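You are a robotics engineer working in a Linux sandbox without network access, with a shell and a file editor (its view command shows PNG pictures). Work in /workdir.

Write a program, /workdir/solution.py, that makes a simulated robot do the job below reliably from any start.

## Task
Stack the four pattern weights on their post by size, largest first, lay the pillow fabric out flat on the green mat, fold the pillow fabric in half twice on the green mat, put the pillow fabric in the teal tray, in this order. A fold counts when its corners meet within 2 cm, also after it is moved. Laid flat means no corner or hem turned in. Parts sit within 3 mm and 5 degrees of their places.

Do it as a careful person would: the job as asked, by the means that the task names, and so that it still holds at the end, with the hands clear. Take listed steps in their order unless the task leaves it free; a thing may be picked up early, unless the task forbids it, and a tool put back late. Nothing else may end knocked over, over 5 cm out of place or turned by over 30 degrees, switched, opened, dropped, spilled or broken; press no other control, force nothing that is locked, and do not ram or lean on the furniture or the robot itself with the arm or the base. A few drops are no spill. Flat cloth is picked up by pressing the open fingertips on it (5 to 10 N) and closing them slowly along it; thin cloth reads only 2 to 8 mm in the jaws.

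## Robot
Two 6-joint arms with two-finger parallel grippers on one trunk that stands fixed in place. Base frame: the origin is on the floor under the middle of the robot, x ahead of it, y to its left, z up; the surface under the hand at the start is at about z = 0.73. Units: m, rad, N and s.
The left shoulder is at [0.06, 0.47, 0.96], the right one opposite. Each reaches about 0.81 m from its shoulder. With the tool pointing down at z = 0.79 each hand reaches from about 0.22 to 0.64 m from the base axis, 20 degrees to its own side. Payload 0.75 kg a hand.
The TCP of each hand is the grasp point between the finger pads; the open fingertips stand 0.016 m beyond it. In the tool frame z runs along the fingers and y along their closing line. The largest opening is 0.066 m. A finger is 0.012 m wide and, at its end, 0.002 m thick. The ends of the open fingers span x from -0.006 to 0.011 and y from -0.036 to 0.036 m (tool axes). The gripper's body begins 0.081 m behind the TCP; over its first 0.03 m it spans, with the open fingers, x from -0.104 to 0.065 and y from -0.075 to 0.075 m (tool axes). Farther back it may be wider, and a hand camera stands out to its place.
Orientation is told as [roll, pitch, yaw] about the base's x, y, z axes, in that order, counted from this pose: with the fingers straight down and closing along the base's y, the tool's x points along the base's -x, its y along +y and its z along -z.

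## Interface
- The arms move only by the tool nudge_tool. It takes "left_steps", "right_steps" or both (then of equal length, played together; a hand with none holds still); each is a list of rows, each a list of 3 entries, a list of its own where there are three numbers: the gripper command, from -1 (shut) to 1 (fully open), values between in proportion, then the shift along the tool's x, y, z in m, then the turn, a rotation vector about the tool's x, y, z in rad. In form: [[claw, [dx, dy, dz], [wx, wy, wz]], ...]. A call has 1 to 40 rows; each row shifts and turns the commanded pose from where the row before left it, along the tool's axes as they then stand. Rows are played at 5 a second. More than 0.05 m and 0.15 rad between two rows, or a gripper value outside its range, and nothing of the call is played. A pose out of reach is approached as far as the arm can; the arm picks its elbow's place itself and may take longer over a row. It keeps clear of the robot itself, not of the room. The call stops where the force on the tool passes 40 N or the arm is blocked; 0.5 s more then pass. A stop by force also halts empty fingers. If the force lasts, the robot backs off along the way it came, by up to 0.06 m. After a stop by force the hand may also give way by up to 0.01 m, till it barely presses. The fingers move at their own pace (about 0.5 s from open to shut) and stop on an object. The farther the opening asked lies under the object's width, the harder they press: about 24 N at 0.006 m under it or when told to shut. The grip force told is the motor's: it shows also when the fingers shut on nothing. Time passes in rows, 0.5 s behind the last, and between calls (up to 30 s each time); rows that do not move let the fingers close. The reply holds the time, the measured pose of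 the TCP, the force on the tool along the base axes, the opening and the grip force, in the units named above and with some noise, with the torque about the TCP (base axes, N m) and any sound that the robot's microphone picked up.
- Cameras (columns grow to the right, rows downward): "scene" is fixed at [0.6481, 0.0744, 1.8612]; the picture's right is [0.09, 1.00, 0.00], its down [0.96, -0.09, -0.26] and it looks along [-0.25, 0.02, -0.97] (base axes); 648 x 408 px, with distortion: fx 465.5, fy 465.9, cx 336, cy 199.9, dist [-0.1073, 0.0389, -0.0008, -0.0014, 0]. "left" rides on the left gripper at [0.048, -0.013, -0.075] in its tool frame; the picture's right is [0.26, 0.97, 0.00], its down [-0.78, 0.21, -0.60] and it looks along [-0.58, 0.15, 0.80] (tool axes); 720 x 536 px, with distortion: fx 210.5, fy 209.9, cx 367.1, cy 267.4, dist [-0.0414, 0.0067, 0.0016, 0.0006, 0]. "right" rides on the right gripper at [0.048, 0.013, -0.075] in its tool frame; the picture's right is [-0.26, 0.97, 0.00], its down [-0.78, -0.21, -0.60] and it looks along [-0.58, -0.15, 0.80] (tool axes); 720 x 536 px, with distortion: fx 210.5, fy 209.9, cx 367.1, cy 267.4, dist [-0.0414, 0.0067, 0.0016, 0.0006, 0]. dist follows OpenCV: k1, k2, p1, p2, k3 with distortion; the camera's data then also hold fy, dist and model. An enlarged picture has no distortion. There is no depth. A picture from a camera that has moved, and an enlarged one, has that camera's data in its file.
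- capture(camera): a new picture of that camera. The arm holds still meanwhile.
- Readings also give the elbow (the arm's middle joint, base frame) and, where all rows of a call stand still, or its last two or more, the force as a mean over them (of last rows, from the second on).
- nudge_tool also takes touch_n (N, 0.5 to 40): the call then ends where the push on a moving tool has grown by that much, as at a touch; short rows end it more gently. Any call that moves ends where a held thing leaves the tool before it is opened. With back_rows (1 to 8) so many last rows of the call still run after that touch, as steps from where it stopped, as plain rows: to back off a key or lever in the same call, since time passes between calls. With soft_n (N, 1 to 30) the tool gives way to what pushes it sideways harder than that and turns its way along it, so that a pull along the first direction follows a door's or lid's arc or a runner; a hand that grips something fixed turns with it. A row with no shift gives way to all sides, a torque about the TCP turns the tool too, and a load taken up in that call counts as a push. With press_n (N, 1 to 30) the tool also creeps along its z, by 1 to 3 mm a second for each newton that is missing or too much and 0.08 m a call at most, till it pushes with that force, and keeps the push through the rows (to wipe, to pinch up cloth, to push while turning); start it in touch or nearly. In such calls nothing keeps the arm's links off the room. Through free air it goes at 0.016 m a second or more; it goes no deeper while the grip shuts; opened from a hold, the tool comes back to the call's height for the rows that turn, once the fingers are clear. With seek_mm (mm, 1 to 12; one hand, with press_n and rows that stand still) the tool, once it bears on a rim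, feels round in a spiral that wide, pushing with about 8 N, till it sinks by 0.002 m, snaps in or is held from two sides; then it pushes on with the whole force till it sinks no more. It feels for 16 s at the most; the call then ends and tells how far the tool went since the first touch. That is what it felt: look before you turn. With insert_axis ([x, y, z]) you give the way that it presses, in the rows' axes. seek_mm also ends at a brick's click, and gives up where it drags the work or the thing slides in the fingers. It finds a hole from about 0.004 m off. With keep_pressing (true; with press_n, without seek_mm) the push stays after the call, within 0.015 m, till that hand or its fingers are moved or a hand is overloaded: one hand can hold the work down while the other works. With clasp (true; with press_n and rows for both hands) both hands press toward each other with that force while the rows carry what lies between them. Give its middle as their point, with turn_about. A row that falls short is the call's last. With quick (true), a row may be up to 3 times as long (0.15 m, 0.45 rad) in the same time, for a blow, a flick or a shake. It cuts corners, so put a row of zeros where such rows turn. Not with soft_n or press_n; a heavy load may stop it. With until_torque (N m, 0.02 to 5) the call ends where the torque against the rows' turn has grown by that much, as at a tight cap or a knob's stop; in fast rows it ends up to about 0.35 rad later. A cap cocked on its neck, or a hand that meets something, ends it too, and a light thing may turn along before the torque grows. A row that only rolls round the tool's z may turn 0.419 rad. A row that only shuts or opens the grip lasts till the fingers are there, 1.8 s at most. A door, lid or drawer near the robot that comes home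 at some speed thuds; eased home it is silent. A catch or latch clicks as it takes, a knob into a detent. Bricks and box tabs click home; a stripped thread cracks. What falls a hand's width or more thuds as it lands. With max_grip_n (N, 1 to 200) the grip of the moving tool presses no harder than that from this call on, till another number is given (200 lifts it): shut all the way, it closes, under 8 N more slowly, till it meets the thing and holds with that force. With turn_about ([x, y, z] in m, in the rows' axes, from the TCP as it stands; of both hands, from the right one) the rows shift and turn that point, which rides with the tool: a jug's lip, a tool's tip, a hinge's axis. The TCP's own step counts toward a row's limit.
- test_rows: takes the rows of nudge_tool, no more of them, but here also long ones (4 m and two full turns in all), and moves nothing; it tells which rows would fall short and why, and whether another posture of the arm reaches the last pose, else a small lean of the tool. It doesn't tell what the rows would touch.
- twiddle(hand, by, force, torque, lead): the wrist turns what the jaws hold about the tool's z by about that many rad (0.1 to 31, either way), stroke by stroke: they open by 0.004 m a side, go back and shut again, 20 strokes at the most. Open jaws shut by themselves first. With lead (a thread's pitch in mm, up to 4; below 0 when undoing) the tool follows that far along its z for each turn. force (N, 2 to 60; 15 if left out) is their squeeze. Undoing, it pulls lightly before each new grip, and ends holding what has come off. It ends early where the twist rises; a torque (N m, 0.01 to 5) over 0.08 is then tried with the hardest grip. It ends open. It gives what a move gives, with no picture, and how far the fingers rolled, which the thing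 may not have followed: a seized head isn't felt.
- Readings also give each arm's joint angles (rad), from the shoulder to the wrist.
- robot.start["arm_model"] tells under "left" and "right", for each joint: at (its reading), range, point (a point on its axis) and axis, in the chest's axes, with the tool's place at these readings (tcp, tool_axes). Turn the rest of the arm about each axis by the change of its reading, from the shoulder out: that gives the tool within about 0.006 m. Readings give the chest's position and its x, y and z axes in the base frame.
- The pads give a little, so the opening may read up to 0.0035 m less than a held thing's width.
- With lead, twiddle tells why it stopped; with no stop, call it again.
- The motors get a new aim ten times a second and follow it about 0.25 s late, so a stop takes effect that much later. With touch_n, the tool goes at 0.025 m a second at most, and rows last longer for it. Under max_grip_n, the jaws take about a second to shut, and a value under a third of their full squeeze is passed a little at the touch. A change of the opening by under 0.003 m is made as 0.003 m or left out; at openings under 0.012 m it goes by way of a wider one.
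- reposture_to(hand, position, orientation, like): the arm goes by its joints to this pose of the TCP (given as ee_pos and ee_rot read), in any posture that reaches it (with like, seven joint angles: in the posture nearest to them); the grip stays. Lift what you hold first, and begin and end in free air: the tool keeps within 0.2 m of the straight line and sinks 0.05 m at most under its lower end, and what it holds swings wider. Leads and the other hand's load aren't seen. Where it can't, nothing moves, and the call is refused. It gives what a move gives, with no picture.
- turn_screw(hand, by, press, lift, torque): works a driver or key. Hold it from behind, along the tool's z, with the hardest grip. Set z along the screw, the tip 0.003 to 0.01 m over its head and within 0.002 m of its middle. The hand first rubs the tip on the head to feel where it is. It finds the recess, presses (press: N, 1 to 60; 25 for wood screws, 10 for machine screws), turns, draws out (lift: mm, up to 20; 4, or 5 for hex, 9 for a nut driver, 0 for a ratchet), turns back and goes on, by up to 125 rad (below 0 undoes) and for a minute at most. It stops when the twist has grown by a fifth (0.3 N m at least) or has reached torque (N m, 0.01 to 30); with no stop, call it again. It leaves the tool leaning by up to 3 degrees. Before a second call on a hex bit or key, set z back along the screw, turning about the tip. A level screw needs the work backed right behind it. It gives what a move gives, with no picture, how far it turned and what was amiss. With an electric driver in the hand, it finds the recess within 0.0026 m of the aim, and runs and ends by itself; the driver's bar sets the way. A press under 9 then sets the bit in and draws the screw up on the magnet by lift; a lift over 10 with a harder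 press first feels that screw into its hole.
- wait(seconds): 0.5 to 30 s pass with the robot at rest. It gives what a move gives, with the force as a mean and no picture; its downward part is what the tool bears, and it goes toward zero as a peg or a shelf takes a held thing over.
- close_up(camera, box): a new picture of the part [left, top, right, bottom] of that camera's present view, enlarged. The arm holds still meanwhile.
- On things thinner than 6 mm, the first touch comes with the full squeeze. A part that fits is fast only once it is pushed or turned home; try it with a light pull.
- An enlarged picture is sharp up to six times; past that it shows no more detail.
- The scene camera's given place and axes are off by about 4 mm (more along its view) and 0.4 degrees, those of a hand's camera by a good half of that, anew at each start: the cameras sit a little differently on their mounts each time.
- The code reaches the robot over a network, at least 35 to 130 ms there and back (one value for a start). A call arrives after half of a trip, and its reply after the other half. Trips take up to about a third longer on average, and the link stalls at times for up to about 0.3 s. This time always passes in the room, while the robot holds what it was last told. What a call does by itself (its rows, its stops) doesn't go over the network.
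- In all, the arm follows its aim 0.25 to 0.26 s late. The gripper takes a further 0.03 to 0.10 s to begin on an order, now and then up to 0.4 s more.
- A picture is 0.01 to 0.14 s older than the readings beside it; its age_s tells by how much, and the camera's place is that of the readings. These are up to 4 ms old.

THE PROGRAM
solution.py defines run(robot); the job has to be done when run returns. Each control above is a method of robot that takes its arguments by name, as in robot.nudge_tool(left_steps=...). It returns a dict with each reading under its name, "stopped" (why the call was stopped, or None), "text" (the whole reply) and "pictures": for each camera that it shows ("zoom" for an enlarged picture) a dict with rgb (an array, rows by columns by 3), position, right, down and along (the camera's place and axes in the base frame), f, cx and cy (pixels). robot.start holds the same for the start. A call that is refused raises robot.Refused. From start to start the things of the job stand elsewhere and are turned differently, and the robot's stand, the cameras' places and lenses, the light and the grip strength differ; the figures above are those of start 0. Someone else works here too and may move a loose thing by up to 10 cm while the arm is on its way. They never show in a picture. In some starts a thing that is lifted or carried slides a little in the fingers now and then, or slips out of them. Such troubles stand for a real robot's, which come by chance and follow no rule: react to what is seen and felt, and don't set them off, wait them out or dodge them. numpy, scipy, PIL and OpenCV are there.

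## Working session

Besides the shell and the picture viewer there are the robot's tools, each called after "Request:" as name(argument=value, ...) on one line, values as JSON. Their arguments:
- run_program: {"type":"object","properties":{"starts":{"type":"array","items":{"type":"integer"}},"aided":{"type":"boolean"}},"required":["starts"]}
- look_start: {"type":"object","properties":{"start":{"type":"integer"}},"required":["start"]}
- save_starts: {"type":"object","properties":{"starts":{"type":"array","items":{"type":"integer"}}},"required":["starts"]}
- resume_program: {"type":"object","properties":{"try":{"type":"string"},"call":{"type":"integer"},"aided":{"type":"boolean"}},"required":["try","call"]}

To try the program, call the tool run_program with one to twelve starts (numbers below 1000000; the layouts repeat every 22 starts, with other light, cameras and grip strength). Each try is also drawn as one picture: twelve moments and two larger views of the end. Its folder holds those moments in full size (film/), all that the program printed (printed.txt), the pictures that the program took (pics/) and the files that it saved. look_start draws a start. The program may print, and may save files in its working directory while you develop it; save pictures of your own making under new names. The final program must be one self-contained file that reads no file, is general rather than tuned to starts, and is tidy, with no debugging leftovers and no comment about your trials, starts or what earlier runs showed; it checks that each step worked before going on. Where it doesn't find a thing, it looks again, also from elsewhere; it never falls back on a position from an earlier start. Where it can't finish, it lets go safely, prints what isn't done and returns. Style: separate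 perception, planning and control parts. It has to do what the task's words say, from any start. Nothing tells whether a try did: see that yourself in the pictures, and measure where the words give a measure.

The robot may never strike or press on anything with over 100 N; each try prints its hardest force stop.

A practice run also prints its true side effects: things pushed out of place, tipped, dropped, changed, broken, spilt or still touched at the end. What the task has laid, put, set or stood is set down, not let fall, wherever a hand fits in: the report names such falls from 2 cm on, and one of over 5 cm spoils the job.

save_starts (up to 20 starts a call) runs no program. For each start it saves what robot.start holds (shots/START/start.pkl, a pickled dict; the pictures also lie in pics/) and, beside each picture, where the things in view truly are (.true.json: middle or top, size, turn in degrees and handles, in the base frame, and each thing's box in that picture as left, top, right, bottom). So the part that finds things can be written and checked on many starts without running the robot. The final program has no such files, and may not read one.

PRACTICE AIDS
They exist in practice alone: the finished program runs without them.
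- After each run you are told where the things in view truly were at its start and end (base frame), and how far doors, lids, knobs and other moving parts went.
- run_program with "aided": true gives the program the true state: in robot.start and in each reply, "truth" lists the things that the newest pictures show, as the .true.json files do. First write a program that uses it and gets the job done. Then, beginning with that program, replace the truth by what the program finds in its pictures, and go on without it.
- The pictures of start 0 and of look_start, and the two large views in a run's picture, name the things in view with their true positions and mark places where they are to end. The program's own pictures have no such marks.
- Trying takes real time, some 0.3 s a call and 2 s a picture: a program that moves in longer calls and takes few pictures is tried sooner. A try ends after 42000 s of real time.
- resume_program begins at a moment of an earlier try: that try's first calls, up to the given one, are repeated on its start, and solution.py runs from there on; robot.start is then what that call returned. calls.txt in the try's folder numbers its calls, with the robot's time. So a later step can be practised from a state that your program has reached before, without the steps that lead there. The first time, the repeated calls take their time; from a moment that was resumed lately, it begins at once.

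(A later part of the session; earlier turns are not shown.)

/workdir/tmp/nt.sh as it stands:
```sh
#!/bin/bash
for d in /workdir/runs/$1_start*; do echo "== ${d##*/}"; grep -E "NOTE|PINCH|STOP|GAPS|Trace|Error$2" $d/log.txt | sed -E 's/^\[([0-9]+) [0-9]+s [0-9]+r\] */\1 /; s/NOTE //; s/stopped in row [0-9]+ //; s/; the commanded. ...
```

Request:
run_program(starts=[35,36,37,38,39,40,41,42,43,44], aided=true)

```text
start 35: the program ran to its end; ended at 416 s after 321 calls; force stops 0; side effects: none; picture: runs/149_start35/film.png
truly, at the start (base frame, m): weight post middle [0.573, -0.384, 0.772], turned 38.0 degrees; large pattern weight middle [0.407, -0.437, 0.744], turned -86.0 degrees; medium pattern weight middle [0.309, -0.376, 0.744], turned -86.0 degrees; small pattern weight middle [0.315, -0.454, 0.744], turned -86.0 degrees; tiny pattern weight middle [0.401, -0.36, 0.744], turned -86.0 degrees; pillow fabric middle [0.607, 0.377, 0.753], its own corners [[0.681, 0.476, 0.745], [0.508, 0.459, 0.739], [0.518, 0.285, 0.739], [0.719, 0.307, 0.747]], 27% lying open; green mat top [0.475, -0.025, 0.73], turned 90.0 degrees; fabric tray top [0.356, 0.369, 0.734], turned -91.0 degrees; pattern weight tray middle [0.358, -0.41, 0.736], turned -86.0 degrees; teal tray middle [0.356, 0.369, 0.75], turned -91.0 degrees
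truly, at the end (base frame, m): weight post middle [0.573, -0.384, 0.772], turned 38.0 degrees; large pattern weight middle [0.573, -0.384, 0.751], turned -86.0 degrees; medium pattern weight middle [0.573, -0.383, 0.765], turned -126.0 degrees; small pattern weight middle [0.573, -0.383, 0.779], turned -126.0 degrees; tiny pattern weight middle [0.572, -0.384, 0.793], turned -131.0 degrees; pillow fabric middle [0.359, 0.355, 0.738], its own corners [[0.28, 0.269, 0.753], [0.282, 0.257, 0.735], [0.279, 0.247, 0.735], [0.282, 0.253, 0.738]], 27% lying open; green mat top [0.475, -0.025, 0.73], turned 90.0 degrees; fabric tray top [0.356, 0.369, 0.734], turned -91.0 degrees; teal tray middle [0.356, 0.369, 0.75], turned -91.0 degrees; remnant basket middle [0.608, 0.374, 0.76], turned -86.0 degrees; pattern weight tray middle [0.358, -0.41, 0.736], turned -86.0 degrees

start 36: the program ran to its end; ended at 672 s after 500 calls; force stops 0; side effects: none; picture: runs/149_start36/film.png
truly, at the start (base frame, m): weight post middle [0.538, -0.327, 0.772], turned -24.0 degrees; large pattern weight middle [0.376, -0.44, 0.744], turned -41.0 degrees; medium pattern weight middle [0.298, -0.362, 0.744], turned -91.0 degrees; small pattern weight middle [0.296, -0.44, 0.744], turned -91.0 degrees; tiny pattern weight middle [0.367, -0.346, 0.744], turned 179.0 degrees; pillow fabric middle [0.627, 0.394, 0.753], its own corners [[0.733, 0.456, 0.745], [0.567, 0.507, 0.739], [0.509, 0.343, 0.739], [0.703, 0.285, 0.747]], 28% lying open; green mat top [0.475, -0.025, 0.73], turned 90.0 degrees; fabric tray top [0.37, 0.39, 0.734], turned -90.0 degrees; teal tray middle [0.37, 0.39, 0.75], turned -90.0 degrees; pattern weight tray middle [0.343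, -0.401, 0.736], turned -91.0 degrees
truly, at the end (base frame, m): weight post middle [0.537, -0.328, 0.772], turned -24.0 degrees; large pattern weight middle [0.536, -0.329, 0.751], turned -76.0 degrees; medium pattern weight middle [0.537, -0.327, 0.765], turned -111.0 degrees; small pattern weight middle [0.537, -0.329, 0.779], turned -120.0 degrees; tiny pattern weight middle [0.537, -0.328, 0.793], turned 127.0 degrees; pillow fabric middle [0.443, -0.061, 0.733], its own corners [[0.303, 0.17, 0.731], [0.33, -0.208, 0.73], [0.568, -0.289, 0.733], [0.564, 0.106, 0.731]], 90% lying open; green mat top [0.475, -0.025, 0.73], turned 90.0 degrees; fabric tray top [0.37, 0.39, 0.734], turned -90.0 degrees; pattern weight tray middle [0.343, -0.401, 0.736], turned -91.0 degrees; teal tray middle [0.37, 0.39, 0.75], turned -90.0 degrees

start 37: the program ran to its end; ended at 550 s after 402 calls; force stops 0; side effects: none; picture: runs/149_start37/film.png
truly, at the start (base frame, m): weight post middle [0.581, -0.327, 0.772], turned 149.0 degrees; large pattern weight middle [0.412, -0.375, 0.744], turned -90.0 degrees; medium pattern weight middle [0.319, -0.307, 0.744], turned -90.0 degrees; small pattern weight middle [0.319, -0.385, 0.744], turned -90.0 degrees; tiny pattern weight middle [0.433, -0.287, 0.744], turned -94.0 degrees; pillow fabric middle [0.671, 0.464, 0.753], its own corners [[0.733, 0.571, 0.745], [0.563, 0.534, 0.739], [0.593, 0.362, 0.739], [0.79, 0.407, 0.747]], 27% lying open; green mat top [0.475, 0.025, 0.73], turned 90.0 degrees; fabric tray top [0.386, 0.445, 0.734], turned -93.0 degrees; teal tray middle [0.386, 0.445, 0.75], turned -93.0 degrees; pattern weight tray middle [0.365, -0.345, 0.736], turned -90.0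 degrees
truly, at the end (base frame, m): weight post middle [0.581, -0.329, 0.772], turned 149.0 degrees; large pattern weight middle [0.581, -0.33, 0.751], turned -90.0 degrees; medium pattern weight middle [0.58, -0.328, 0.765], turned -118.0 degrees; small pattern weight middle [0.58, -0.328, 0.779], turned -113.0 degrees; tiny pattern weight middle [0.58, -0.328, 0.793], turned -125.0 degrees; pillow fabric middle [0.397, 0.432, 0.738], its own corners [[0.316, 0.337, 0.74], [0.328, 0.332, 0.735], [0.324, 0.327, 0.736], [0.323, 0.328, 0.737]], 26% lying open; green mat top [0.475, 0.025, 0.73], turned 90.0 degrees; fabric tray top [0.386, 0.445, 0.734], turned -93.0 degrees; teal tray middle [0.386, 0.445, 0.75], turned -93.0 degrees; remnant basket middle [0.672, 0.462, 0.76], turned -79.0 degrees; pattern weight tray middle [0.365, -0.343, 0.736], turned -90.0 degrees

start 38: the program ran to its end; ended at 518 s after 383 calls; force stops 0; side effects: none; picture: runs/149_start38/film.png
truly, at the start (base frame, m): weight post middle [0.544, -0.306, 0.772], turned 114.0 degrees; large pattern weight middle [0.413, -0.442, 0.744], turned -95.0 degrees; medium pattern weight middle [0.327, -0.365, 0.744], turned -95.0 degrees; small pattern weight middle [0.32, -0.443, 0.744], turned -95.0 degrees; tiny pattern weight middle [0.398, -0.353, 0.744], turned 51.0 degrees; pillow fabric middle [0.684, 0.364, 0.753], its own corners [[0.747, 0.47, 0.745], [0.577, 0.434, 0.739], [0.606, 0.262, 0.739], [0.804, 0.306, 0.747]], 27% lying open; green mat top [0.475, -0.025, 0.73], turned 90.0 degrees; fabric tray top [0.37, 0.356, 0.734], turned -90.0 degrees; teal tray middle [0.37, 0.356, 0.75], turned -90.0 degrees; pattern weight tray middle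 [0.369, -0.407, 0.736], turned -95.0 degrees
truly, at the end (base frame, m): weight post middle [0.541, -0.31, 0.772], turned 115.0 degrees; large pattern weight middle [0.541, -0.31, 0.751], turned -94.0 degrees; medium pattern weight middle [0.541, -0.31, 0.765], turned -107.0 degrees; small pattern weight middle [0.541, -0.31, 0.779], turned -117.0 degrees; tiny pattern weight middle [0.541, -0.309, 0.793], turned 0.0 degrees; pillow fabric middle [0.378, 0.345, 0.738], its own corners [[0.298, 0.244, 0.739], [0.315, 0.239, 0.735], [0.312, 0.234, 0.736], [0.316, 0.23, 0.741]], 26% lying open; green mat top [0.475, -0.025, 0.73], turned 90.0 degrees; fabric tray top [0.37, 0.356, 0.734], turned -90.0 degrees; teal tray middle [0.37, 0.356, 0.75], turned -90.0 degrees; remnant basket middle [0.686, 0.361, 0.76], turned -79.0 degrees; pattern weight tray middle [0.369, -0.407, 0.736], turned -95.0 degrees

start 39: the program ran to its end; ended at 1127 s after 817 calls; force stops 0; side effects: pillow fabric is still touched; picture: runs/149_start39/film.png
truly, at the start (base frame, m): weight post middle [0.508, -0.39, 0.772], turned -176.0 degrees; large pattern weight middle [0.38, -0.424, 0.744], turned -101.0 degrees; medium pattern weight middle [0.302, -0.36, 0.744], turned -94.0 degrees; small pattern weight middle [0.297, -0.438, 0.744], turned -94.0 degrees; tiny pattern weight middle [0.396, -0.358, 0.744], turned -94.0 degrees; pillow fabric middle [0.654, 0.332, 0.753], its own corners [[0.769, 0.375, 0.745], [0.615, 0.454, 0.739], [0.529, 0.303, 0.739], [0.71, 0.212, 0.747]], 27% lying open; green mat top [0.475, -0.025, 0.73], turned 90.0 degrees; fabric tray top [0.365, 0.376, 0.734], turned -93.0 degrees; pattern weight tray middle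 [0.346, -0.401, 0.736], turned -94.0 degrees; teal tray middle [0.365, 0.376, 0.75], turned -93.0 degrees
truly, at the end (base frame, m): weight post middle [0.506, -0.391, 0.772], turned -176.0 degrees; large pattern weight middle [0.506, -0.392, 0.751], turned -100.0 degrees; medium pattern weight middle [0.506, -0.391, 0.765], turned -124.0 degrees; small pattern weight middle [0.506, -0.392, 0.779], turned -112.0 degrees; tiny pattern weight middle [0.506, -0.391, 0.793], turned -133.0 degrees; pillow fabric middle [0.572, -0.038, 0.747], its own corners [[0.67, -0.262, 0.743], [0.511, 0.04, 0.732], [0.611, 0.212, 0.83], [0.495, -0.142, 0.752]], 43% lying open; green mat top [0.475, -0.025, 0.73], turned 90.0 degrees; fabric tray top [0.365, 0.376, 0.734], turned -93.0 degrees; remnant basket middle [0.653, 0.329, 0.76], turned -118.0 degrees; teal tray middle [0.365, 0.376, 0.75], turned -93.0 degrees; pattern weight tray middle [0.346, -0.401, 0.736], turned -94.0 degrees

start 40: the program ran to its end; ended at 1109 s after 805 calls; force stops 0; side effects: none; picture: runs/149_start40/film.png
truly, at the start (base frame, m): weight post middle [0.583, -0.378, 0.772], turned -35.0 degrees; large pattern weight middle [0.452, -0.415, 0.744], turned -93.0 degrees; medium pattern weight middle [0.366, -0.35, 0.744], turned 42.0 degrees; small pattern weight middle [0.359, -0.421, 0.744], turned -93.0 degrees; tiny pattern weight middle [0.456, -0.338, 0.744], turned -93.0 degrees; pillow fabric middle [0.634, 0.409, 0.753], its own corners [[0.729, 0.487, 0.745], [0.557, 0.511, 0.739], [0.525, 0.34, 0.739], [0.726, 0.314, 0.747]], 27% lying open; green mat top [0.475, -0.025, 0.73], turned 90.0 degrees; fabric tray top [0.378, 0.379, 0.734],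 turned -94.0 degrees; teal tray middle [0.378, 0.379, 0.75], turned -94.0 degrees; pattern weight tray middle [0.407, -0.383, 0.736], turned -93.0 degrees
truly, at the end (base frame, m): weight post middle [0.586, -0.38, 0.772], turned -35.0 degrees; large pattern weight middle [0.586, -0.379, 0.751], turned -93.0 degrees; medium pattern weight middle [0.585, -0.379, 0.765], turned 42.0 degrees; small pattern weight middle [0.585, -0.38, 0.779], turned -116.0 degrees; tiny pattern weight middle [0.585, -0.379, 0.793], turned -131.0 degrees; pillow fabric middle [0.464, -0.042, 0.732], its own corners [[0.326, -0.266, 0.731], [0.308, 0.164, 0.731], [0.62, 0.165, 0.731], [0.607, -0.221, 0.731]], 93% lying open; green mat top [0.475, -0.025, 0.73], turned 90.0 degrees; fabric tray top [0.378, 0.379, 0.734], turned -94.0 degrees; teal tray middle [0.378, 0.379, 0.75], turned -94.0 degrees; pattern weight tray middle [0.407, -0.383, 0.736], turned -93.0 degrees

start 41: the program ran to its end; ended at 1139 s after 745 calls; force stops 0; side effects: pillow fabric is still touched; picture: runs/149_start41/film.png
truly, at the start (base frame, m): weight post middle [0.54, -0.35, 0.772], turned 62.0 degrees; large pattern weight middle [0.392, -0.432, 0.744], turned -99.0 degrees; medium pattern weight middle [0.311, -0.349, 0.744], turned -99.0 degrees; small pattern weight middle [0.299, -0.426, 0.744], turned -99.0 degrees; tiny pattern weight middle [0.418, -0.368, 0.744], turned -69.0 degrees; pillow fabric middle [0.664, 0.326, 0.753], its own corners [[0.75, 0.415, 0.745], [0.577, 0.42, 0.739], [0.564, 0.246, 0.739], [0.767, 0.242, 0.747]], 27% lying open; green mat top [0.475, -0.025, 0.73], turned 90.0 degrees; fabric tray top [0.358, 0.355, 0.734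], turned -89.0 degrees; pattern weight tray middle [0.35, -0.394, 0.736], turned -99.0 degrees; teal tray middle [0.358, 0.355, 0.75], turned -89.0 degrees
truly, at the end (base frame, m): weight post middle [0.54, -0.349, 0.772], turned 62.0 degrees; large pattern weight middle [0.539, -0.349, 0.751], turned -99.0 degrees; medium pattern weight middle [0.54, -0.348, 0.765], turned -125.0 degrees; small pattern weight middle [0.539, -0.349, 0.779], turned -99.0 degrees; tiny pattern weight middle [0.539, -0.349, 0.793], turned -65.0 degrees; pillow fabric middle [0.355, -0.101, 0.745], its own corners [[0.333, 0.144, 0.754], [0.339, -0.199, 0.732], [0.454, -0.201, 0.731], [0.426, 0.03, 0.739]], 32% lying open; green mat top [0.475, -0.025, 0.73], turned 90.0 degrees; fabric tray top [0.358, 0.356, 0.734], turned -89.0 degrees; teal tray middle [0.358, 0.356, 0.75], turned -89.0 degrees; remnant basket middle [0.665, 0.323, 0.76], turned -93.0 degrees; pattern weight tray middle [0.35, -0.394, 0.736], turned -99.0 degrees

start 42: the program ran to its end; ended at 439 s after 323 calls; force stops 0; side effects: none; picture: runs/149_start42/film.png
truly, at the start (base frame, m): weight post middle [0.549, -0.414, 0.772], turned -23.0 degrees; large pattern weight middle [0.388, -0.441, 0.744], turned -93.0 degrees; medium pattern weight middle [0.299, -0.368, 0.744], turned -93.0 degrees; small pattern weight middle [0.295, -0.446, 0.744], turned -93.0 degrees; tiny pattern weight middle [0.365, -0.366, 0.744], turned 6.0 degrees; pillow fabric middle [0.628, 0.343, 0.753], its own corners [[0.723, 0.421, 0.745], [0.551, 0.445, 0.739], [0.519, 0.274, 0.739], [0.72, 0.247, 0.747]], 28% lying open; green mat top [0.475, -0.025, 0.73], turned 90.0 degrees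; fabric tray top [0.377, 0.359, 0.734], turned -86.0 degrees; pattern weight tray middle [0.343, -0.409, 0.736], turned -93.0 degrees; teal tray middle [0.377, 0.359, 0.75], turned -86.0 degrees
truly, at the end (base frame, m): weight post middle [0.549, -0.414, 0.772], turned -23.0 degrees; large pattern weight middle [0.548, -0.414, 0.751], turned -93.0 degrees; medium pattern weight middle [0.548, -0.414, 0.765], turned -127.0 degrees; small pattern weight middle [0.549, -0.414, 0.779], turned -116.0 degrees; tiny pattern weight middle [0.549, -0.413, 0.793], turned -29.0 degrees; pillow fabric middle [0.384, 0.347, 0.738], its own corners [[0.309, 0.25, 0.74], [0.315, 0.247, 0.735], [0.313, 0.238, 0.736], [0.322, 0.232, 0.738]], 27% lying open; green mat top [0.475, -0.025, 0.73], turned 90.0 degrees; fabric tray top [0.377, 0.359, 0.734], turned -86.0 degrees; teal tray middle [0.377, 0.359, 0.75], turned -86.0 degrees; remnant basket middle [0.628, 0.34, 0.76], turned -99.0 degrees; pattern weight tray middle [0.343, -0.409, 0.736], turned -93.0 degrees

start 43: the program ran to its end; ended at 1162 s after 858 calls; force stops 0; side effects: pillow fabric is still touched; picture: runs/149_start43/film.png
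truly, at the start (base frame, m): weight post middle [0.556, -0.243, 0.772], turned 134.0 degrees; large pattern weight middle [0.404, -0.331, 0.744], turned -93.0 degrees; medium pattern weight middle [0.315, -0.258, 0.744], turned -93.0 degrees; small pattern weight middle [0.317, -0.325, 0.744], turned 107.0 degrees; tiny pattern weight middle [0.377, -0.255, 0.744], turned -66.0 degrees; pillow fabric middle [0.693, 0.452, 0.753], its own corners [[0.734, 0.569, 0.745], [0.575, 0.5, 0.739], [0.636, 0.337, 0.739], [0.822, 0.419, 0.747]], 27% lying open; green mat top [0.475, 0.075, 0.73], turned 90.0 degrees; fabric tray top [0.389, 0.5, 0.734], turned -90.0 degrees; pattern weight tray middle [0.359, -0.299, 0.736], turned -93.0 degrees; teal tray middle [0.389, 0.5, 0.75], turned -90.0 degrees
truly, at the end (base frame, m): weight post middle [0.555, -0.243, 0.772], turned 134.0 degrees; pillow fabric middle [0.608, 0.033, 0.754], its own corners [[0.693, 0.049, 0.791], [0.625, -0.184, 0.833], [0.472, -0.018, 0.734], [0.635, 0.222, 0.742]], 34% lying open; green mat top [0.475, 0.075, 0.73], turned 90.0 degrees; fabric tray top [0.389, 0.5, 0.734], turned -90.0 degrees; pattern weight tray middle [0.359, -0.299, 0.736], turned -93.0 degrees

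start 44: the program ran to its end; ended at 660 s after 460 calls; force stops 0; side effects: none; picture: runs/149_start44/film.png
truly, at the start (base frame, m): weight post middle [0.554, -0.252, 0.772], turned 93.0 degrees; large pattern weight middle [0.424, -0.294, 0.744], turned -69.0 degrees; medium pattern weight middle [0.313, -0.263, 0.744], turned -69.0 degrees; small pattern weight middle [0.332, -0.328, 0.744], turned -79.0 degrees; tiny pattern weight middle [0.396, -0.222, 0.744], turned -69.0 degrees; pillow fabric middle [0.685, 0.479, 0.753], its own corners [[0.739, 0.59, 0.745], [0.573, 0.54, 0.739], [0.615, 0.371, 0.739], [0.809, 0.431, 0.747]], 27% lying open; green mat top [0.475, 0.075, 0.73], turned 90.0 degrees; fabric tray top [0.39, 0.48, 0.734], turned -93.0 degrees; pattern weight tray middle [0.369, -0.283, 0.736], turned -69.0 degrees; teal tray middle [0.39, 0.48, 0.75], turned -93.0 degrees
truly, at the end (base frame, m): weight post middle [0.553, -0.253, 0.772], turned 93.0 degrees; large pattern weight middle [0.553, -0.253, 0.751], turned -69.0 degrees; medium pattern weight middle [0.554, -0.253, 0.765], turned -110.0 degrees; small pattern weight middle [0.554, -0.253, 0.779], turned -80.0 degrees; tiny pattern weight middle [0.552, -0.252, 0.793], turned -121.0 degrees; pillow fabric middle [0.4, 0.469, 0.738], its own corners [[0.32, 0.371, 0.747], [0.333, 0.371, 0.735], [0.327, 0.359, 0.735], [0.331, 0.365, 0.745]], 27% lying open; green mat top [0.475, 0.075, 0.73], turned 90.0 degrees; fabric tray top [0.39, 0.48, 0.734], turned -93.0 degrees; teal tray middle [0.39, 0.48, 0.75], turned -93.0 degrees; remnant basket middle [0.687, 0.476, 0.76], turned -74.0 degrees; pattern weight tray middle [0.369, -0.282, 0.736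], turned -69.0 degrees
```

```bash
cd /workdir; cat tmp/nf.sh; for d in runs/$(tmp/L)_start*; do echo "== ${d##*/}"; grep -E "NOTE (W|MISHAP|FLAT|DONE|FAILED|back|gap|beyond|in |left|right)|Traceback|Error" $d/log.txt | sed -E 's/^\[([0-9]+) ([0-9]+)s [0-9]+r\] */\1 /; s/NOTE //' | cut -c1-110 | tr '\n' '|'; echo; done
```

```text
#!/bin/bash
# fold-related notes only
for d in /workdir/runs/$1_start*; do echo "== ${d##*/}"; awk '/NOTE FLAT/{on=1} on||/MISHAP|FAILED|STOP.*force|Trace/{print} /MISHAP/{on=0}' $d/log.txt | grep -E "NOTE|PINCH|STOP|Trace|Error" | grep -vE "left the tool|NOTE P |NOTE P$" | sed -E 's/^\[([0-9]+) [0-9]+s [0-9]+r\] */\1 /; s/NOTE //; s/stopped in row [0-9]+ //; s/; the commanded.*//; s/PINCHED (.)[a-z]+ 0.00/P\1/; s/the force on the tool passed its limit at/F/; s/\(the readings.*//; s/^[0-9]+ (size|P[lr]|axis|near|end|\[|in )/\1/' | cut -c1-110 | tr '\n' '|'; echo; done
== 149_start35
146 W ['[0,0,21]', '[0,1,35]', '[0,1,49]', '[-1,0,63]']|226 FLAT 262 -1.0|250 right 0-3[-12,7,0]1-2[-12,4,0]|274 beyond [1,0] [2,0]|298 gap 2 [-1,1,3] true 76 [[72,-6,18],[12,3,1],[0,-1,1],[-2,2,3]]|317 in 11|321 gap 11 [11,1,4] true 28 [[21,1,23],[9,3,5],[-1,0,5],[5,3,8]]|321 DONE 416|
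== 149_start36
146 W ['[-1,-1,21]', '[0,1,35]', '[0,-1,49]', '[0,0,63]']|366 MISHAP the fabric shows no long hem|452 MISHAP a tip of the fabric is out of reach|456 MISHAP a tip of the fabric is out of reach|460 MISHAP a tip of the fabric is out of reach|464 MISHAP a tip of the fabric is out of reach|468 MISHAP a tip of the fabric is out of reach|472 MISHAP a tip of the fabric is out of reach|476 MISHAP a tip of the fabric is out of reach|480 MISHAP a tip of the fabric is out of reach|484 MISHAP a tip of the fabric is out of reach|488 MISHAP a tip of the fabric is out of reach|492 MISHAP a tip of the fabric is out of reach|496 MISHAP a tip of the fabric is out of reach|500 MISHAP a tip of the fabric is out of reach|500 FAILED a tip of the fabric is out of reach|
== 149_start37
128 W ['[0,-1,21]', '[-1,1,35]', '[-1,1,49]', '[-1,1,63]']|269 FLAT 345 -1.0|293 right 0-3[-6,2,-2]1-2[-7,4,-1]|328 beyond [3,1] [-1,1]|352 gap 12 [6,2,11] true 14 [[7,0,13],[11,6,1],[5,1,1],[0,0,3]]|366 gap 10 [6,-1,9] true 13 [[5,-2,7],[10,5,1],[4,1,2],[-1,-1,3]]|380 gap 6 [4,-3,3] true 12 [[5,-1,6],[10,6,1],[4,1,1],[0,0,3]]|398 in 5|402 gap 8 [8,1,8] true 14 [[10,1,10],[5,13,5],[0,9,6],[1,8,7]]|402 DONE 550|
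== 149_start38
128 W ['[0,0,21]', '[0,0,35]', '[0,0,49]', '[0,1,63]']|266 FLAT 336 -1.0|290 right 0-3[-7,1,-1]1-2[-9,2,-1]|322 beyond [-3,-2] [-2,-3]|346 gap 11 [6,-2,10] true 17 [[6,-1,4],[17,-2,1],[10,-6,1],[0,-1,3]]|360 gap 9 [7,-4,3] true 18 [[10,-6,3],[18,-1,1],[11,-5,1],[0,-1,3]]|379 in 4|383 gap 6 [0,2,11] true 23 [[0,-1,9],[-6,15,5],[-11,12,6],[-15,15,11]]|383 DONE 518|
== 149_start39
98 back|143 back|174 W ['[0,-1,21]', '[0,0,35]', '[0,-1,49]', '[0,0,63]']|354 MISHAP the fabric shows no long hem|400 MISHAP no corner of the fabric hangs free|471 MISHAP no corner of the fabric hangs free|725 MISHAP the fabric shows no long hem|817 FAILED time|
== 149_start40
120 back|151 W ['[0,1,21]', '[-1,1,35]', '[-1,0,49]', '[-1,1,63]']|523 MISHAP the fabric does not lie flat|805 FAILED time|
== 149_start41
128 W ['[-1,0,21]', '[0,1,35]', '[-1,0,49]', '[-1,0,63]']|342 MISHAP the fabric shows no long hem|509 MISHAP the fabric shows no long hem|688 MISHAP no corner of the fabric hangs free|745 FAILED time|
== 149_start42
128 W ['[-1,0,21]', '[-1,0,35]', '[0,0,49]', '[0,1,63]']|213 FLAT 263 -1.0|237 right 0-3[-10,1,0]1-2[-11,3,0]|262 beyond [0,1] [2,0]|286 gap 9 [6,-2,8] true 27 [[6,-1,6],[25,-8,1],[15,-14,1],[-1,-1,2]]|319 in 8|323 gap 15 [13,-3,10] true 22 [[13,-3,10],[10,3,5],[1,0,6],[-5,8,8]]|323 DONE 438|
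== 149_start43
120 back|151 W ['[0,0,21]', '[0,0,35]', '[0,0,49]', '[0,0,63]']|322 FLAT 388 1.0|346 right 0-3[-10,2,0]1-2[-7,2,11]|370 beyond [-2,0] [-2,-2]|394 gap 38 [33,-6,19] true 34 [[1,-1,11],[24,-12,8],[15,-10,1],[34,-6,16]]|413 gap 38 [29,-5,24] true 36 [[1,-1,7],[21,-8,4],[14,-7,1],[31,-5,26]]|429 gap 32 [27,-8,15] true 32 [[1,-1,9],[32,-11,4],[24,-9,1],[29,-8,16]]|445 gap 34 [28,-9,18] true 33 [[1,-1,10],[32,-10,6],[23,-9,1],[31,-8,21]]|461 gap 33 [27,-8,19] true 33 [[1,-1,10],[32,-11,6],[24,-10,1],[31,-8,20]]|461 MISHAP the fabric's corners do not meet|512 MISHAP no corner of the fabric hangs free|584 MISHAP no corner of the fabric hangs free|607 MISHAP no corner of the fabric hangs free|789 MISHAP the fabric shows no long hem|858 FAILED time|
== 149_start44
128 W ['[0,0,21]', '[1,0,35]', '[1,0,49]', '[-1,1,63]']|348 FLAT 472 -1.0|372 right 0-3[-8,0,0]1-2[-11,8,0]|397 beyond [4,4] [6,3]|421 gap 17 [7,1,17] true 17 [[7,0,16],[10,8,1],[0,0,1],[0,9,12]]|438 gap 6 [4,1,6] true 14 [[4,-1,8],[11,7,1],[1,0,1],[0,7,10]]|456 in 7|460 gap 12 [0,1,16] true 18 [[1,-1,17],[0,12,5],[-11,6,5],[-6,10,15]]|460 DONE 659|
```

```bash
cd /workdir; bash tmp/nt.sh 149 | grep -A1 -E "start(36|39|40|41)" | sed -E 's/[0-9]+ stack [0-9. ]+\|//g; s/[0-9]+ STOP \((left|right) hand\): LT\|//g'
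```

```text
== 149_start36
146 W ['[-1,-1,21]', '[0,1,35]', '[0,-1,49]', '[0,0,63]']|156 Pl0.0034|169 tip [337,271,149,212][-2,1,2]|169 20|173 Pr0.0018|183 l3:460 r0:21 c3:2|189 Pl0.0022|195 dis 155 c1:30 c2:59|209 tip [276,462,341,8][1,0,15]|209 -11|213 Pr0.0018|223 no corner l0:457 r1:33|234 tip [348,19,243,447][-1,-3,0]|234 39|243 tip [334,15,234,438][-9,-2,0]|243 16|247 Pl0.0018|257 l3:30 r2:376 c2:2|264 Pr0.0019|272 dis 60 c1:34 c3:18|286 tip [381,246,14,350][78,12,-30]|286 62|295 tip [390,255,19,356][76,26,-31]|295 57|304 tip [399,280,8,361][75,49,-34]|304 56|313 tip [381,250,16,351][14,21,-28]|313 73|322 tip [389,269,16,353][32,48,-32]|322 77|326 Pl0.0|337 tip [384,247,13,355][19,30,-30]|337 73|341 Pl0.0018|351 l0:37 r1:407 c1:29|357 Pr0.0024|363 dis 60 c2:3 c0:21|366 MISHAP the fabric shows no long hem|381 Pr0.0035|393 tip [376,131,7,327][-6,10,1]|393 52|402 tip [393,152,24,321][4,12,12]|402 41|411 tip [417,153,42,339][12,3,-3]|411 -11|415 Pl0.0016|425 l0:29 r1:465 c1:19|432 Pr0.0019|440 dis 60 c2:62 c3:31|452 GAPS [378, 251, 395, 268, 530, 391]|452 xoxx 27 -77|452 relay 1|452 MISHAP a tip of the fabric is out of reach|456 GAPS [378, 251, 395, 268, 530, 391]|456 xxxx 27 -78|456 relay 1|456 MISHAP a tip of the fabric is out of reach|460 GAPS [378, 251, 395, 268, 530, 391]|460 xxxx 27 -77|460 relay 1|460 MISHAP a tip of the fabric is out of reach|464 GAPS [378, 251, 395, 268, 530, 391]|464 xxxx 27 -77|464 relay 1|464 MISHAP a tip of the fabric is out of reach|468 GAPS [378, 251, 395, 268, 530, 391]|468 xxxx 28 -77|468 relay 1|468 MISHAP a tip of the fabric is out of reach|472 GAPS [378, 251, 395, 268, 530, 391]|472 xxxx 27 -77|472 relay 1|472 MISHAP a tip of the fabric is out of reach|476 GAPS [378, 251, 395, 268, 530, 391]|476 xoxx 27 -78|476 relay 1|476 MISHAP a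 tip of the fabric is out of reach|480 GAPS [378, 251, 395, 268, 530, 391]|480 xxxx 27 -77|480 relay 1|480 MISHAP a tip of the fabric is out of reach|484 GAPS [378, 251, 395, 268, 530, 391]|484 xxxx 26 -77|484 relay 1|484 MISHAP a tip of the fabric is out of reach|488 GAPS [378, 251, 395, 268, 530, 391]|488 xxxx 28 -77|488 relay 1|488 MISHAP a tip of the fabric is out of reach|492 GAPS [378, 251, 395, 268, 530, 391]|492 xxxx 27 -78|492 relay 1|492 MISHAP a tip of the fabric is out of reach|496 GAPS [378, 251, 395, 268, 530, 391]|496 xxxx 28 -78|496 relay 1|496 MISHAP a tip of the fabric is out of reach|500 GAPS [378, 251, 395, 268, 530, 391]|500 xxxx 27 -78|500 relay 1|500 MISHAP a tip of the fabric is out of reach|500 FAILED a tip of the fabric is out of reach|
--
== 149_start39
98 back|143 back|174 W ['[0,-1,21]', '[0,0,35]', '[0,-1,49]', '[0,0,63]']|183 Pl0.0019|196 tip [327,254,148,221][3,5,2]|196 -25|200 Pr0.0016|210 l1:420 r0:25 c1:4|216 Pl0.0024|225 dis 232 c2:140 c3:111|239 tip [21,356,480,237][-1,1,3]|239 33|248 tip [16,358,483,235][5,0,1]|248 29|252 Pl0.0013|262 no corner l2:24 r1:465|273 tip [468,234,8,356][4,-3,3]|273 1|277 Pr0.0016|287 no corner l1:496 r0:23|298 tip [26,372,472,215][-2,-4,1]|298 -53|307 tip [21,387,485,227][-3,-2,10]|307 79|316 tip [27,365,473,205][-8,-3,2]|316 42|325 tip [21,364,476,202][-13,-2,3]|325 37|329 Pl0.0016|339 l2:21 r3:498 c0:10|345 Pr0.0022|351 dis 109 c0:74 c1:5|354 MISHAP the fabric shows no long hem|369 Pr0.0027|381 tip [-39,382,481,251][81,9,-6]|381 54|390 tip [-22,369,470,244][-5,10,0]|390 48|399 tip [7,343,441,231]None|400 MISHAP no corner of the fabric hangs free|415 Pl0.0024|427 tip [373,-30,235,481][-1,-2,13]|427 4|431 Pr0.0016|441 no corner l2:524 r3:31|452 tip [205,447,368,24][2,-11,2]|452 79|461 tip [216,430,353,11][2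,-9,0]|461 46|470 tip [208,415,338,0]None|471 MISHAP no corner of the fabric hangs free|486 Pr0.0029|498 tip [224,421,338,4][3,-5,1]|498 -20|502 Pl0.0016|512 l1:17 r0:395 c0:1|519 Pr0.0022|527 dis 60 c3:28 c1:25|541 tip [10,370,480,238][10,-10,-1]|541 -68|550 tip [-3,382,492,262][21,6,12]|550 56|559 tip [8,373,484,251][0,10,3]|559 17|563 Pl0.0016|573 no corner l2:32 r1:465|584 tip [454,241,22,342][1,-1,3]|584 52|593 tip [472,266,10,366][79,7,9]|593 -58|602 tip [458,249,23,351][-9,23,15]|602 -53|611 tip [466,255,10,342][4,1,2]|611 82|620 tip [462,256,20,357][-4,22,13]|620 -73|624 Pr0.0016|634 l1:414 r0:43 c1:13|640 Pl0.0024|646 dis 60 c0:72 c2:0|660 tip [377,18,233,400][7,-1,-10]|660 -65|669 tip [378,8,251,410][-34,-9,-6]|669 89|678 tip [378,19,227,398][-79,16,-6]|678 87|687 tip [384,5,212,391][56,72,-16]|687 -87|696 tip [379,25,235,402][38,21,-12]|696 89|700 Pr0.0008|711 tip [383,1,228,401][85,57,-15]|711 89|715 Pr0.0018|725 no corner l1:537 r3:58|725 MISHAP the fabric shows no long hem|740 Pr0.0022|752 tip [-31,380,440,139][-8,10,1]|752 83|761 tip [-9,377,426,131][7,12,1]|761 83|770 tip [-28,380,441,140][-8,8,1]|770 82|779 tip [-20,379,433,137][-4,18,2]|779 82|788 tip [-30,381,438,139][-10,8,0]|788 82|792 Pl0.0|803 tip [-32,380,442,140][0,15,1]|803 59|807 Pl0.0016|817 no corner l2:33 r3:421|817 FAILED time|
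== 149_start40
120 back|151 W ['[0,1,21]', '[-1,1,35]', '[-1,0,49]', '[-1,1,63]']|160 Pl0.0022|173 tip [347,298,166,208][-1,6,6]|173 -13|177 Pr0.0018|187 l1:379 r0:26 c1:2|194 Pl0.0022|202 dis 80 c3:37 c2:2|214 GAPS [420, 311, 397, 272, 544, 455]|214 oxoo 17 16|214 relay -1|220 Pr0.0086|229 Pl0.0025|237 dis 72 c3:31 c2:3|251 GAPS [432, 313, 404, 281, 548, 473]|251 oxoo 12 26|251 rub 1 True|262 GAPS [430, 314, 401, 283, 524, 497]|262 oxoo 6 22|262 relay -1|269 Pr0.0025|280 Pl0.0022|288 dis 30 c3:15 c2:2|299 GAPS [435, 310, 420, 291, 544, 500]|299 oxoo 9 27|299 rub 1 True|310 GAPS [432, 313, 393, 282, 522, 493]|310 oxoo 10 27|310 relay -1|317 Pr0.0025|327 Pl0.0022|333 dis 30 c3:17 c2:2|344 GAPS [429, 308, 420, 286, 538, 497]|344 oxoo 5 28|344 rub 1 True|355 GAPS [427, 313, 395, 273, 517, 491]|355 oxoo 10 21|355 relay -1|362 Pr0.0025|373 Pl0.0025|381 dis 30 c3:15 c2:2|392 GAPS [433, 311, 419, 291, 540, 503]|392 oxoo 7 27|392 rub 1 True|403 GAPS [427, 313, 393, 278, 518, 491]|403 oxoo 10 25|403 relay -1|409 Pr0.0022|417 Pl0.0022|423 dis 30 c3:17 c2:2|434 GAPS [430, 305, 419, 292, 543, 493]|434 oxoo 6 20|434 rub 1 True|445 GAPS [428, 310, 391, 280, 522, 485]|445 oxoo 11 16|445 relay -1|451 Pr0.0022|460 Pl0.0025|468 dis 30 c3:16 c2:3|479 GAPS [430, 309, 419, 289, 540, 498]|479 oxoo 5 28|479 rub 1 True|490 GAPS [424, 310, 413, 284, 526, 501]|490 oxoo 4 9|490 relay -1|496 Pr0.0022|505 Pl0.0025|516 dis 30 c3:17 c2:3|523 MISHAP the fabric does not lie flat|527 GAPS [435, 309, 419, 295, 546, 499]|527 oxoo 9 25|527 rub 1 True|538 GAPS [429, 312, 392, 284, 524, 489]|538 oxoo 10 18|538 relay -1|544 Pr0.0022|553 Pl0.0018|561 dis 30 c3:16 c2:2|572 GAPS [436, 311, 419, 295, 545, 501]|572 oxoo 9 27|572 rub 1 True|583 GAPS [434, 314, 407, 283, 526, 504]|583 oxoo 5 12|583 relay -1|589 Pr0.0022|597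 Pl0.0022|603 dis 30 c3:17 c2:3|614 GAPS [436, 309, 419, 294, 545, 499]|614 oxoo 7 24|614 rub 1 True|625 GAPS [431, 312, 395, 278, 522, 491]|625 oxoo 8 17|625 relay -1|631 Pr0.0022|640 Pl0.0025|648 dis 30 c3:17 c2:3|659 GAPS [434, 310, 420, 290, 542, 501]|659 oxoo 6 27|659 rub 1 True|670 GAPS [426, 310, 415, 284, 526, 503]|670 oxoo 8 3|670 relay -1|676 Pr0.0022|684 Pl0.0022|690 dis 30 c3:17 c2:2|701 GAPS [430, 308, 420, 291, 540, 499]|701 oxoo 8 28|701 rub 1 True|712 GAPS [426, 313, 395, 278, 519, 491]|712 oxoo 10 22|712 relay -1|719 Pr0.0022|729 Pl0.0022|735 dis 30 c3:16 c2:3|746 GAPS [436, 309, 419, 290, 546, 497]|746 oxoo 7 23|746 rub 1 True|757 GAPS [427, 311, 414, 284, 529, 500]|757 oxoo 8 -1|757 relay -1|764 Pr0.0022|775 Pl0.0025|783 dis 30 c3:17 c2:2|794 GAPS [435, 309, 419, 294, 545, 499]|794 oxoo 8 25|794 rub 1 True|805 GAPS [430, 312, 386, 284, 521, 487]|805 oxoo 12 20|805 FAILED time|
== 149_start41
128 W ['[-1,0,21]', '[0,1,35]', '[-1,0,49]', '[-1,0,63]']|137 Pl0.0021|150 tip [344,302,183,203][-1,6,2]|150 -33|159 tip [342,301,183,206][2,6,1]|159 -17|163 Pr0.0|174 tip [340,298,180,209][0,7,1]|174 -42|183 tip [335,291,172,219][-3,9,2]|183 -45|187 Pr0.0016|197 l1:376 r0:26 c1:110|203 Pl0.0029|209 dis 158 c0:105 c2:138|223 tip [381,44,92,397][-7,-8,2]|223 27|227 Pr0.0016|237 l1:511 r3:21 c1:36|243 Pl0.003|249 dis 155 c0:81 c1:84|263 tip [383,37,177,432][-25,11,17]|263 -26|267 Pr0.0018|277 l2:464 r3:33 c1:14|283 Pl0.0034|289 dis 287 c0:144 c1:101|303 tip [318,-10,155,398][-17,-1,10]|303 -35|312 tip [331,-1,173,397][-9,-7,12]|312 -27|316 Pr0.0016|326 l2:484 r3:32 c1:47|333 Pl0.003|339 dis 157 c0:49 c1:115|342 MISHAP the fabric shows no long hem|358 Pl0.0039|370 tip [382,184,-13,214][-1,6,11]|370 -25|374 Pr0.0016|384 no corner l1:477 r0:28|395 tip [21,356,474,218][-20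,9,9]|395 -38|404 tip [17,359,481,221][-12,5,11]|404 5|408 Pl0.0015|418 l2:25 r3:442 c3:120|425 Pr0.004|431 dis 140 c3:63 c2:72|445 tip [131,201,345,97][2,7,5]|445 11|449 Pl0.0019|459 l2:29 r3:457 c0:58|466 Pr0.0011|472 dis 324 c1:45 c3:76|486 tip [455,206,16,306][0,2,1]|486 -48|495 tip [477,205,4,319][2,2,0]|495 7|499 Pr0.0018|509 no corner l3:496 r0:20|509 MISHAP the fabric shows no long hem|524 Pl0.0043|536 tip [296,153,134,147][-5,5,1]|536 -51|545 tip [311,159,122,143][-8,2,2]|545 -38|554 tip [318,162,105,152][-14,-4,6]|554 -30|558 Pr0.0016|568 l2:448 r0:30 c2:72|574 Pl0.0056|583 dis 331 c1:106 c2:95|599 tip [384,105,66,313][7,-4,2]|599 8|603 Pr0.0016|613 l3:482 r0:28 c3:16|620 Pl0.0023|629 dis 315 c1:47 c2:87|643 tip [10,364,487,236][6,-7,10]|643 -25|647 Pl0.0016|657 l2:32 r3:430 c3:117|664 Pr0.0032|670 dis 61 c0:1 c1:121|687 tip [529,541,541,541]None|688 MISHAP no corner of the fabric hangs free|703 Pr0.0032|715 tip [420,108,42,352][6,-1,0]|715 31|719 Pl0.0016|729 l0:14 r1:519 c1:47|736 Pr0.0062|742 dis 227 c2:63 c0:38|745 FAILED time|
```

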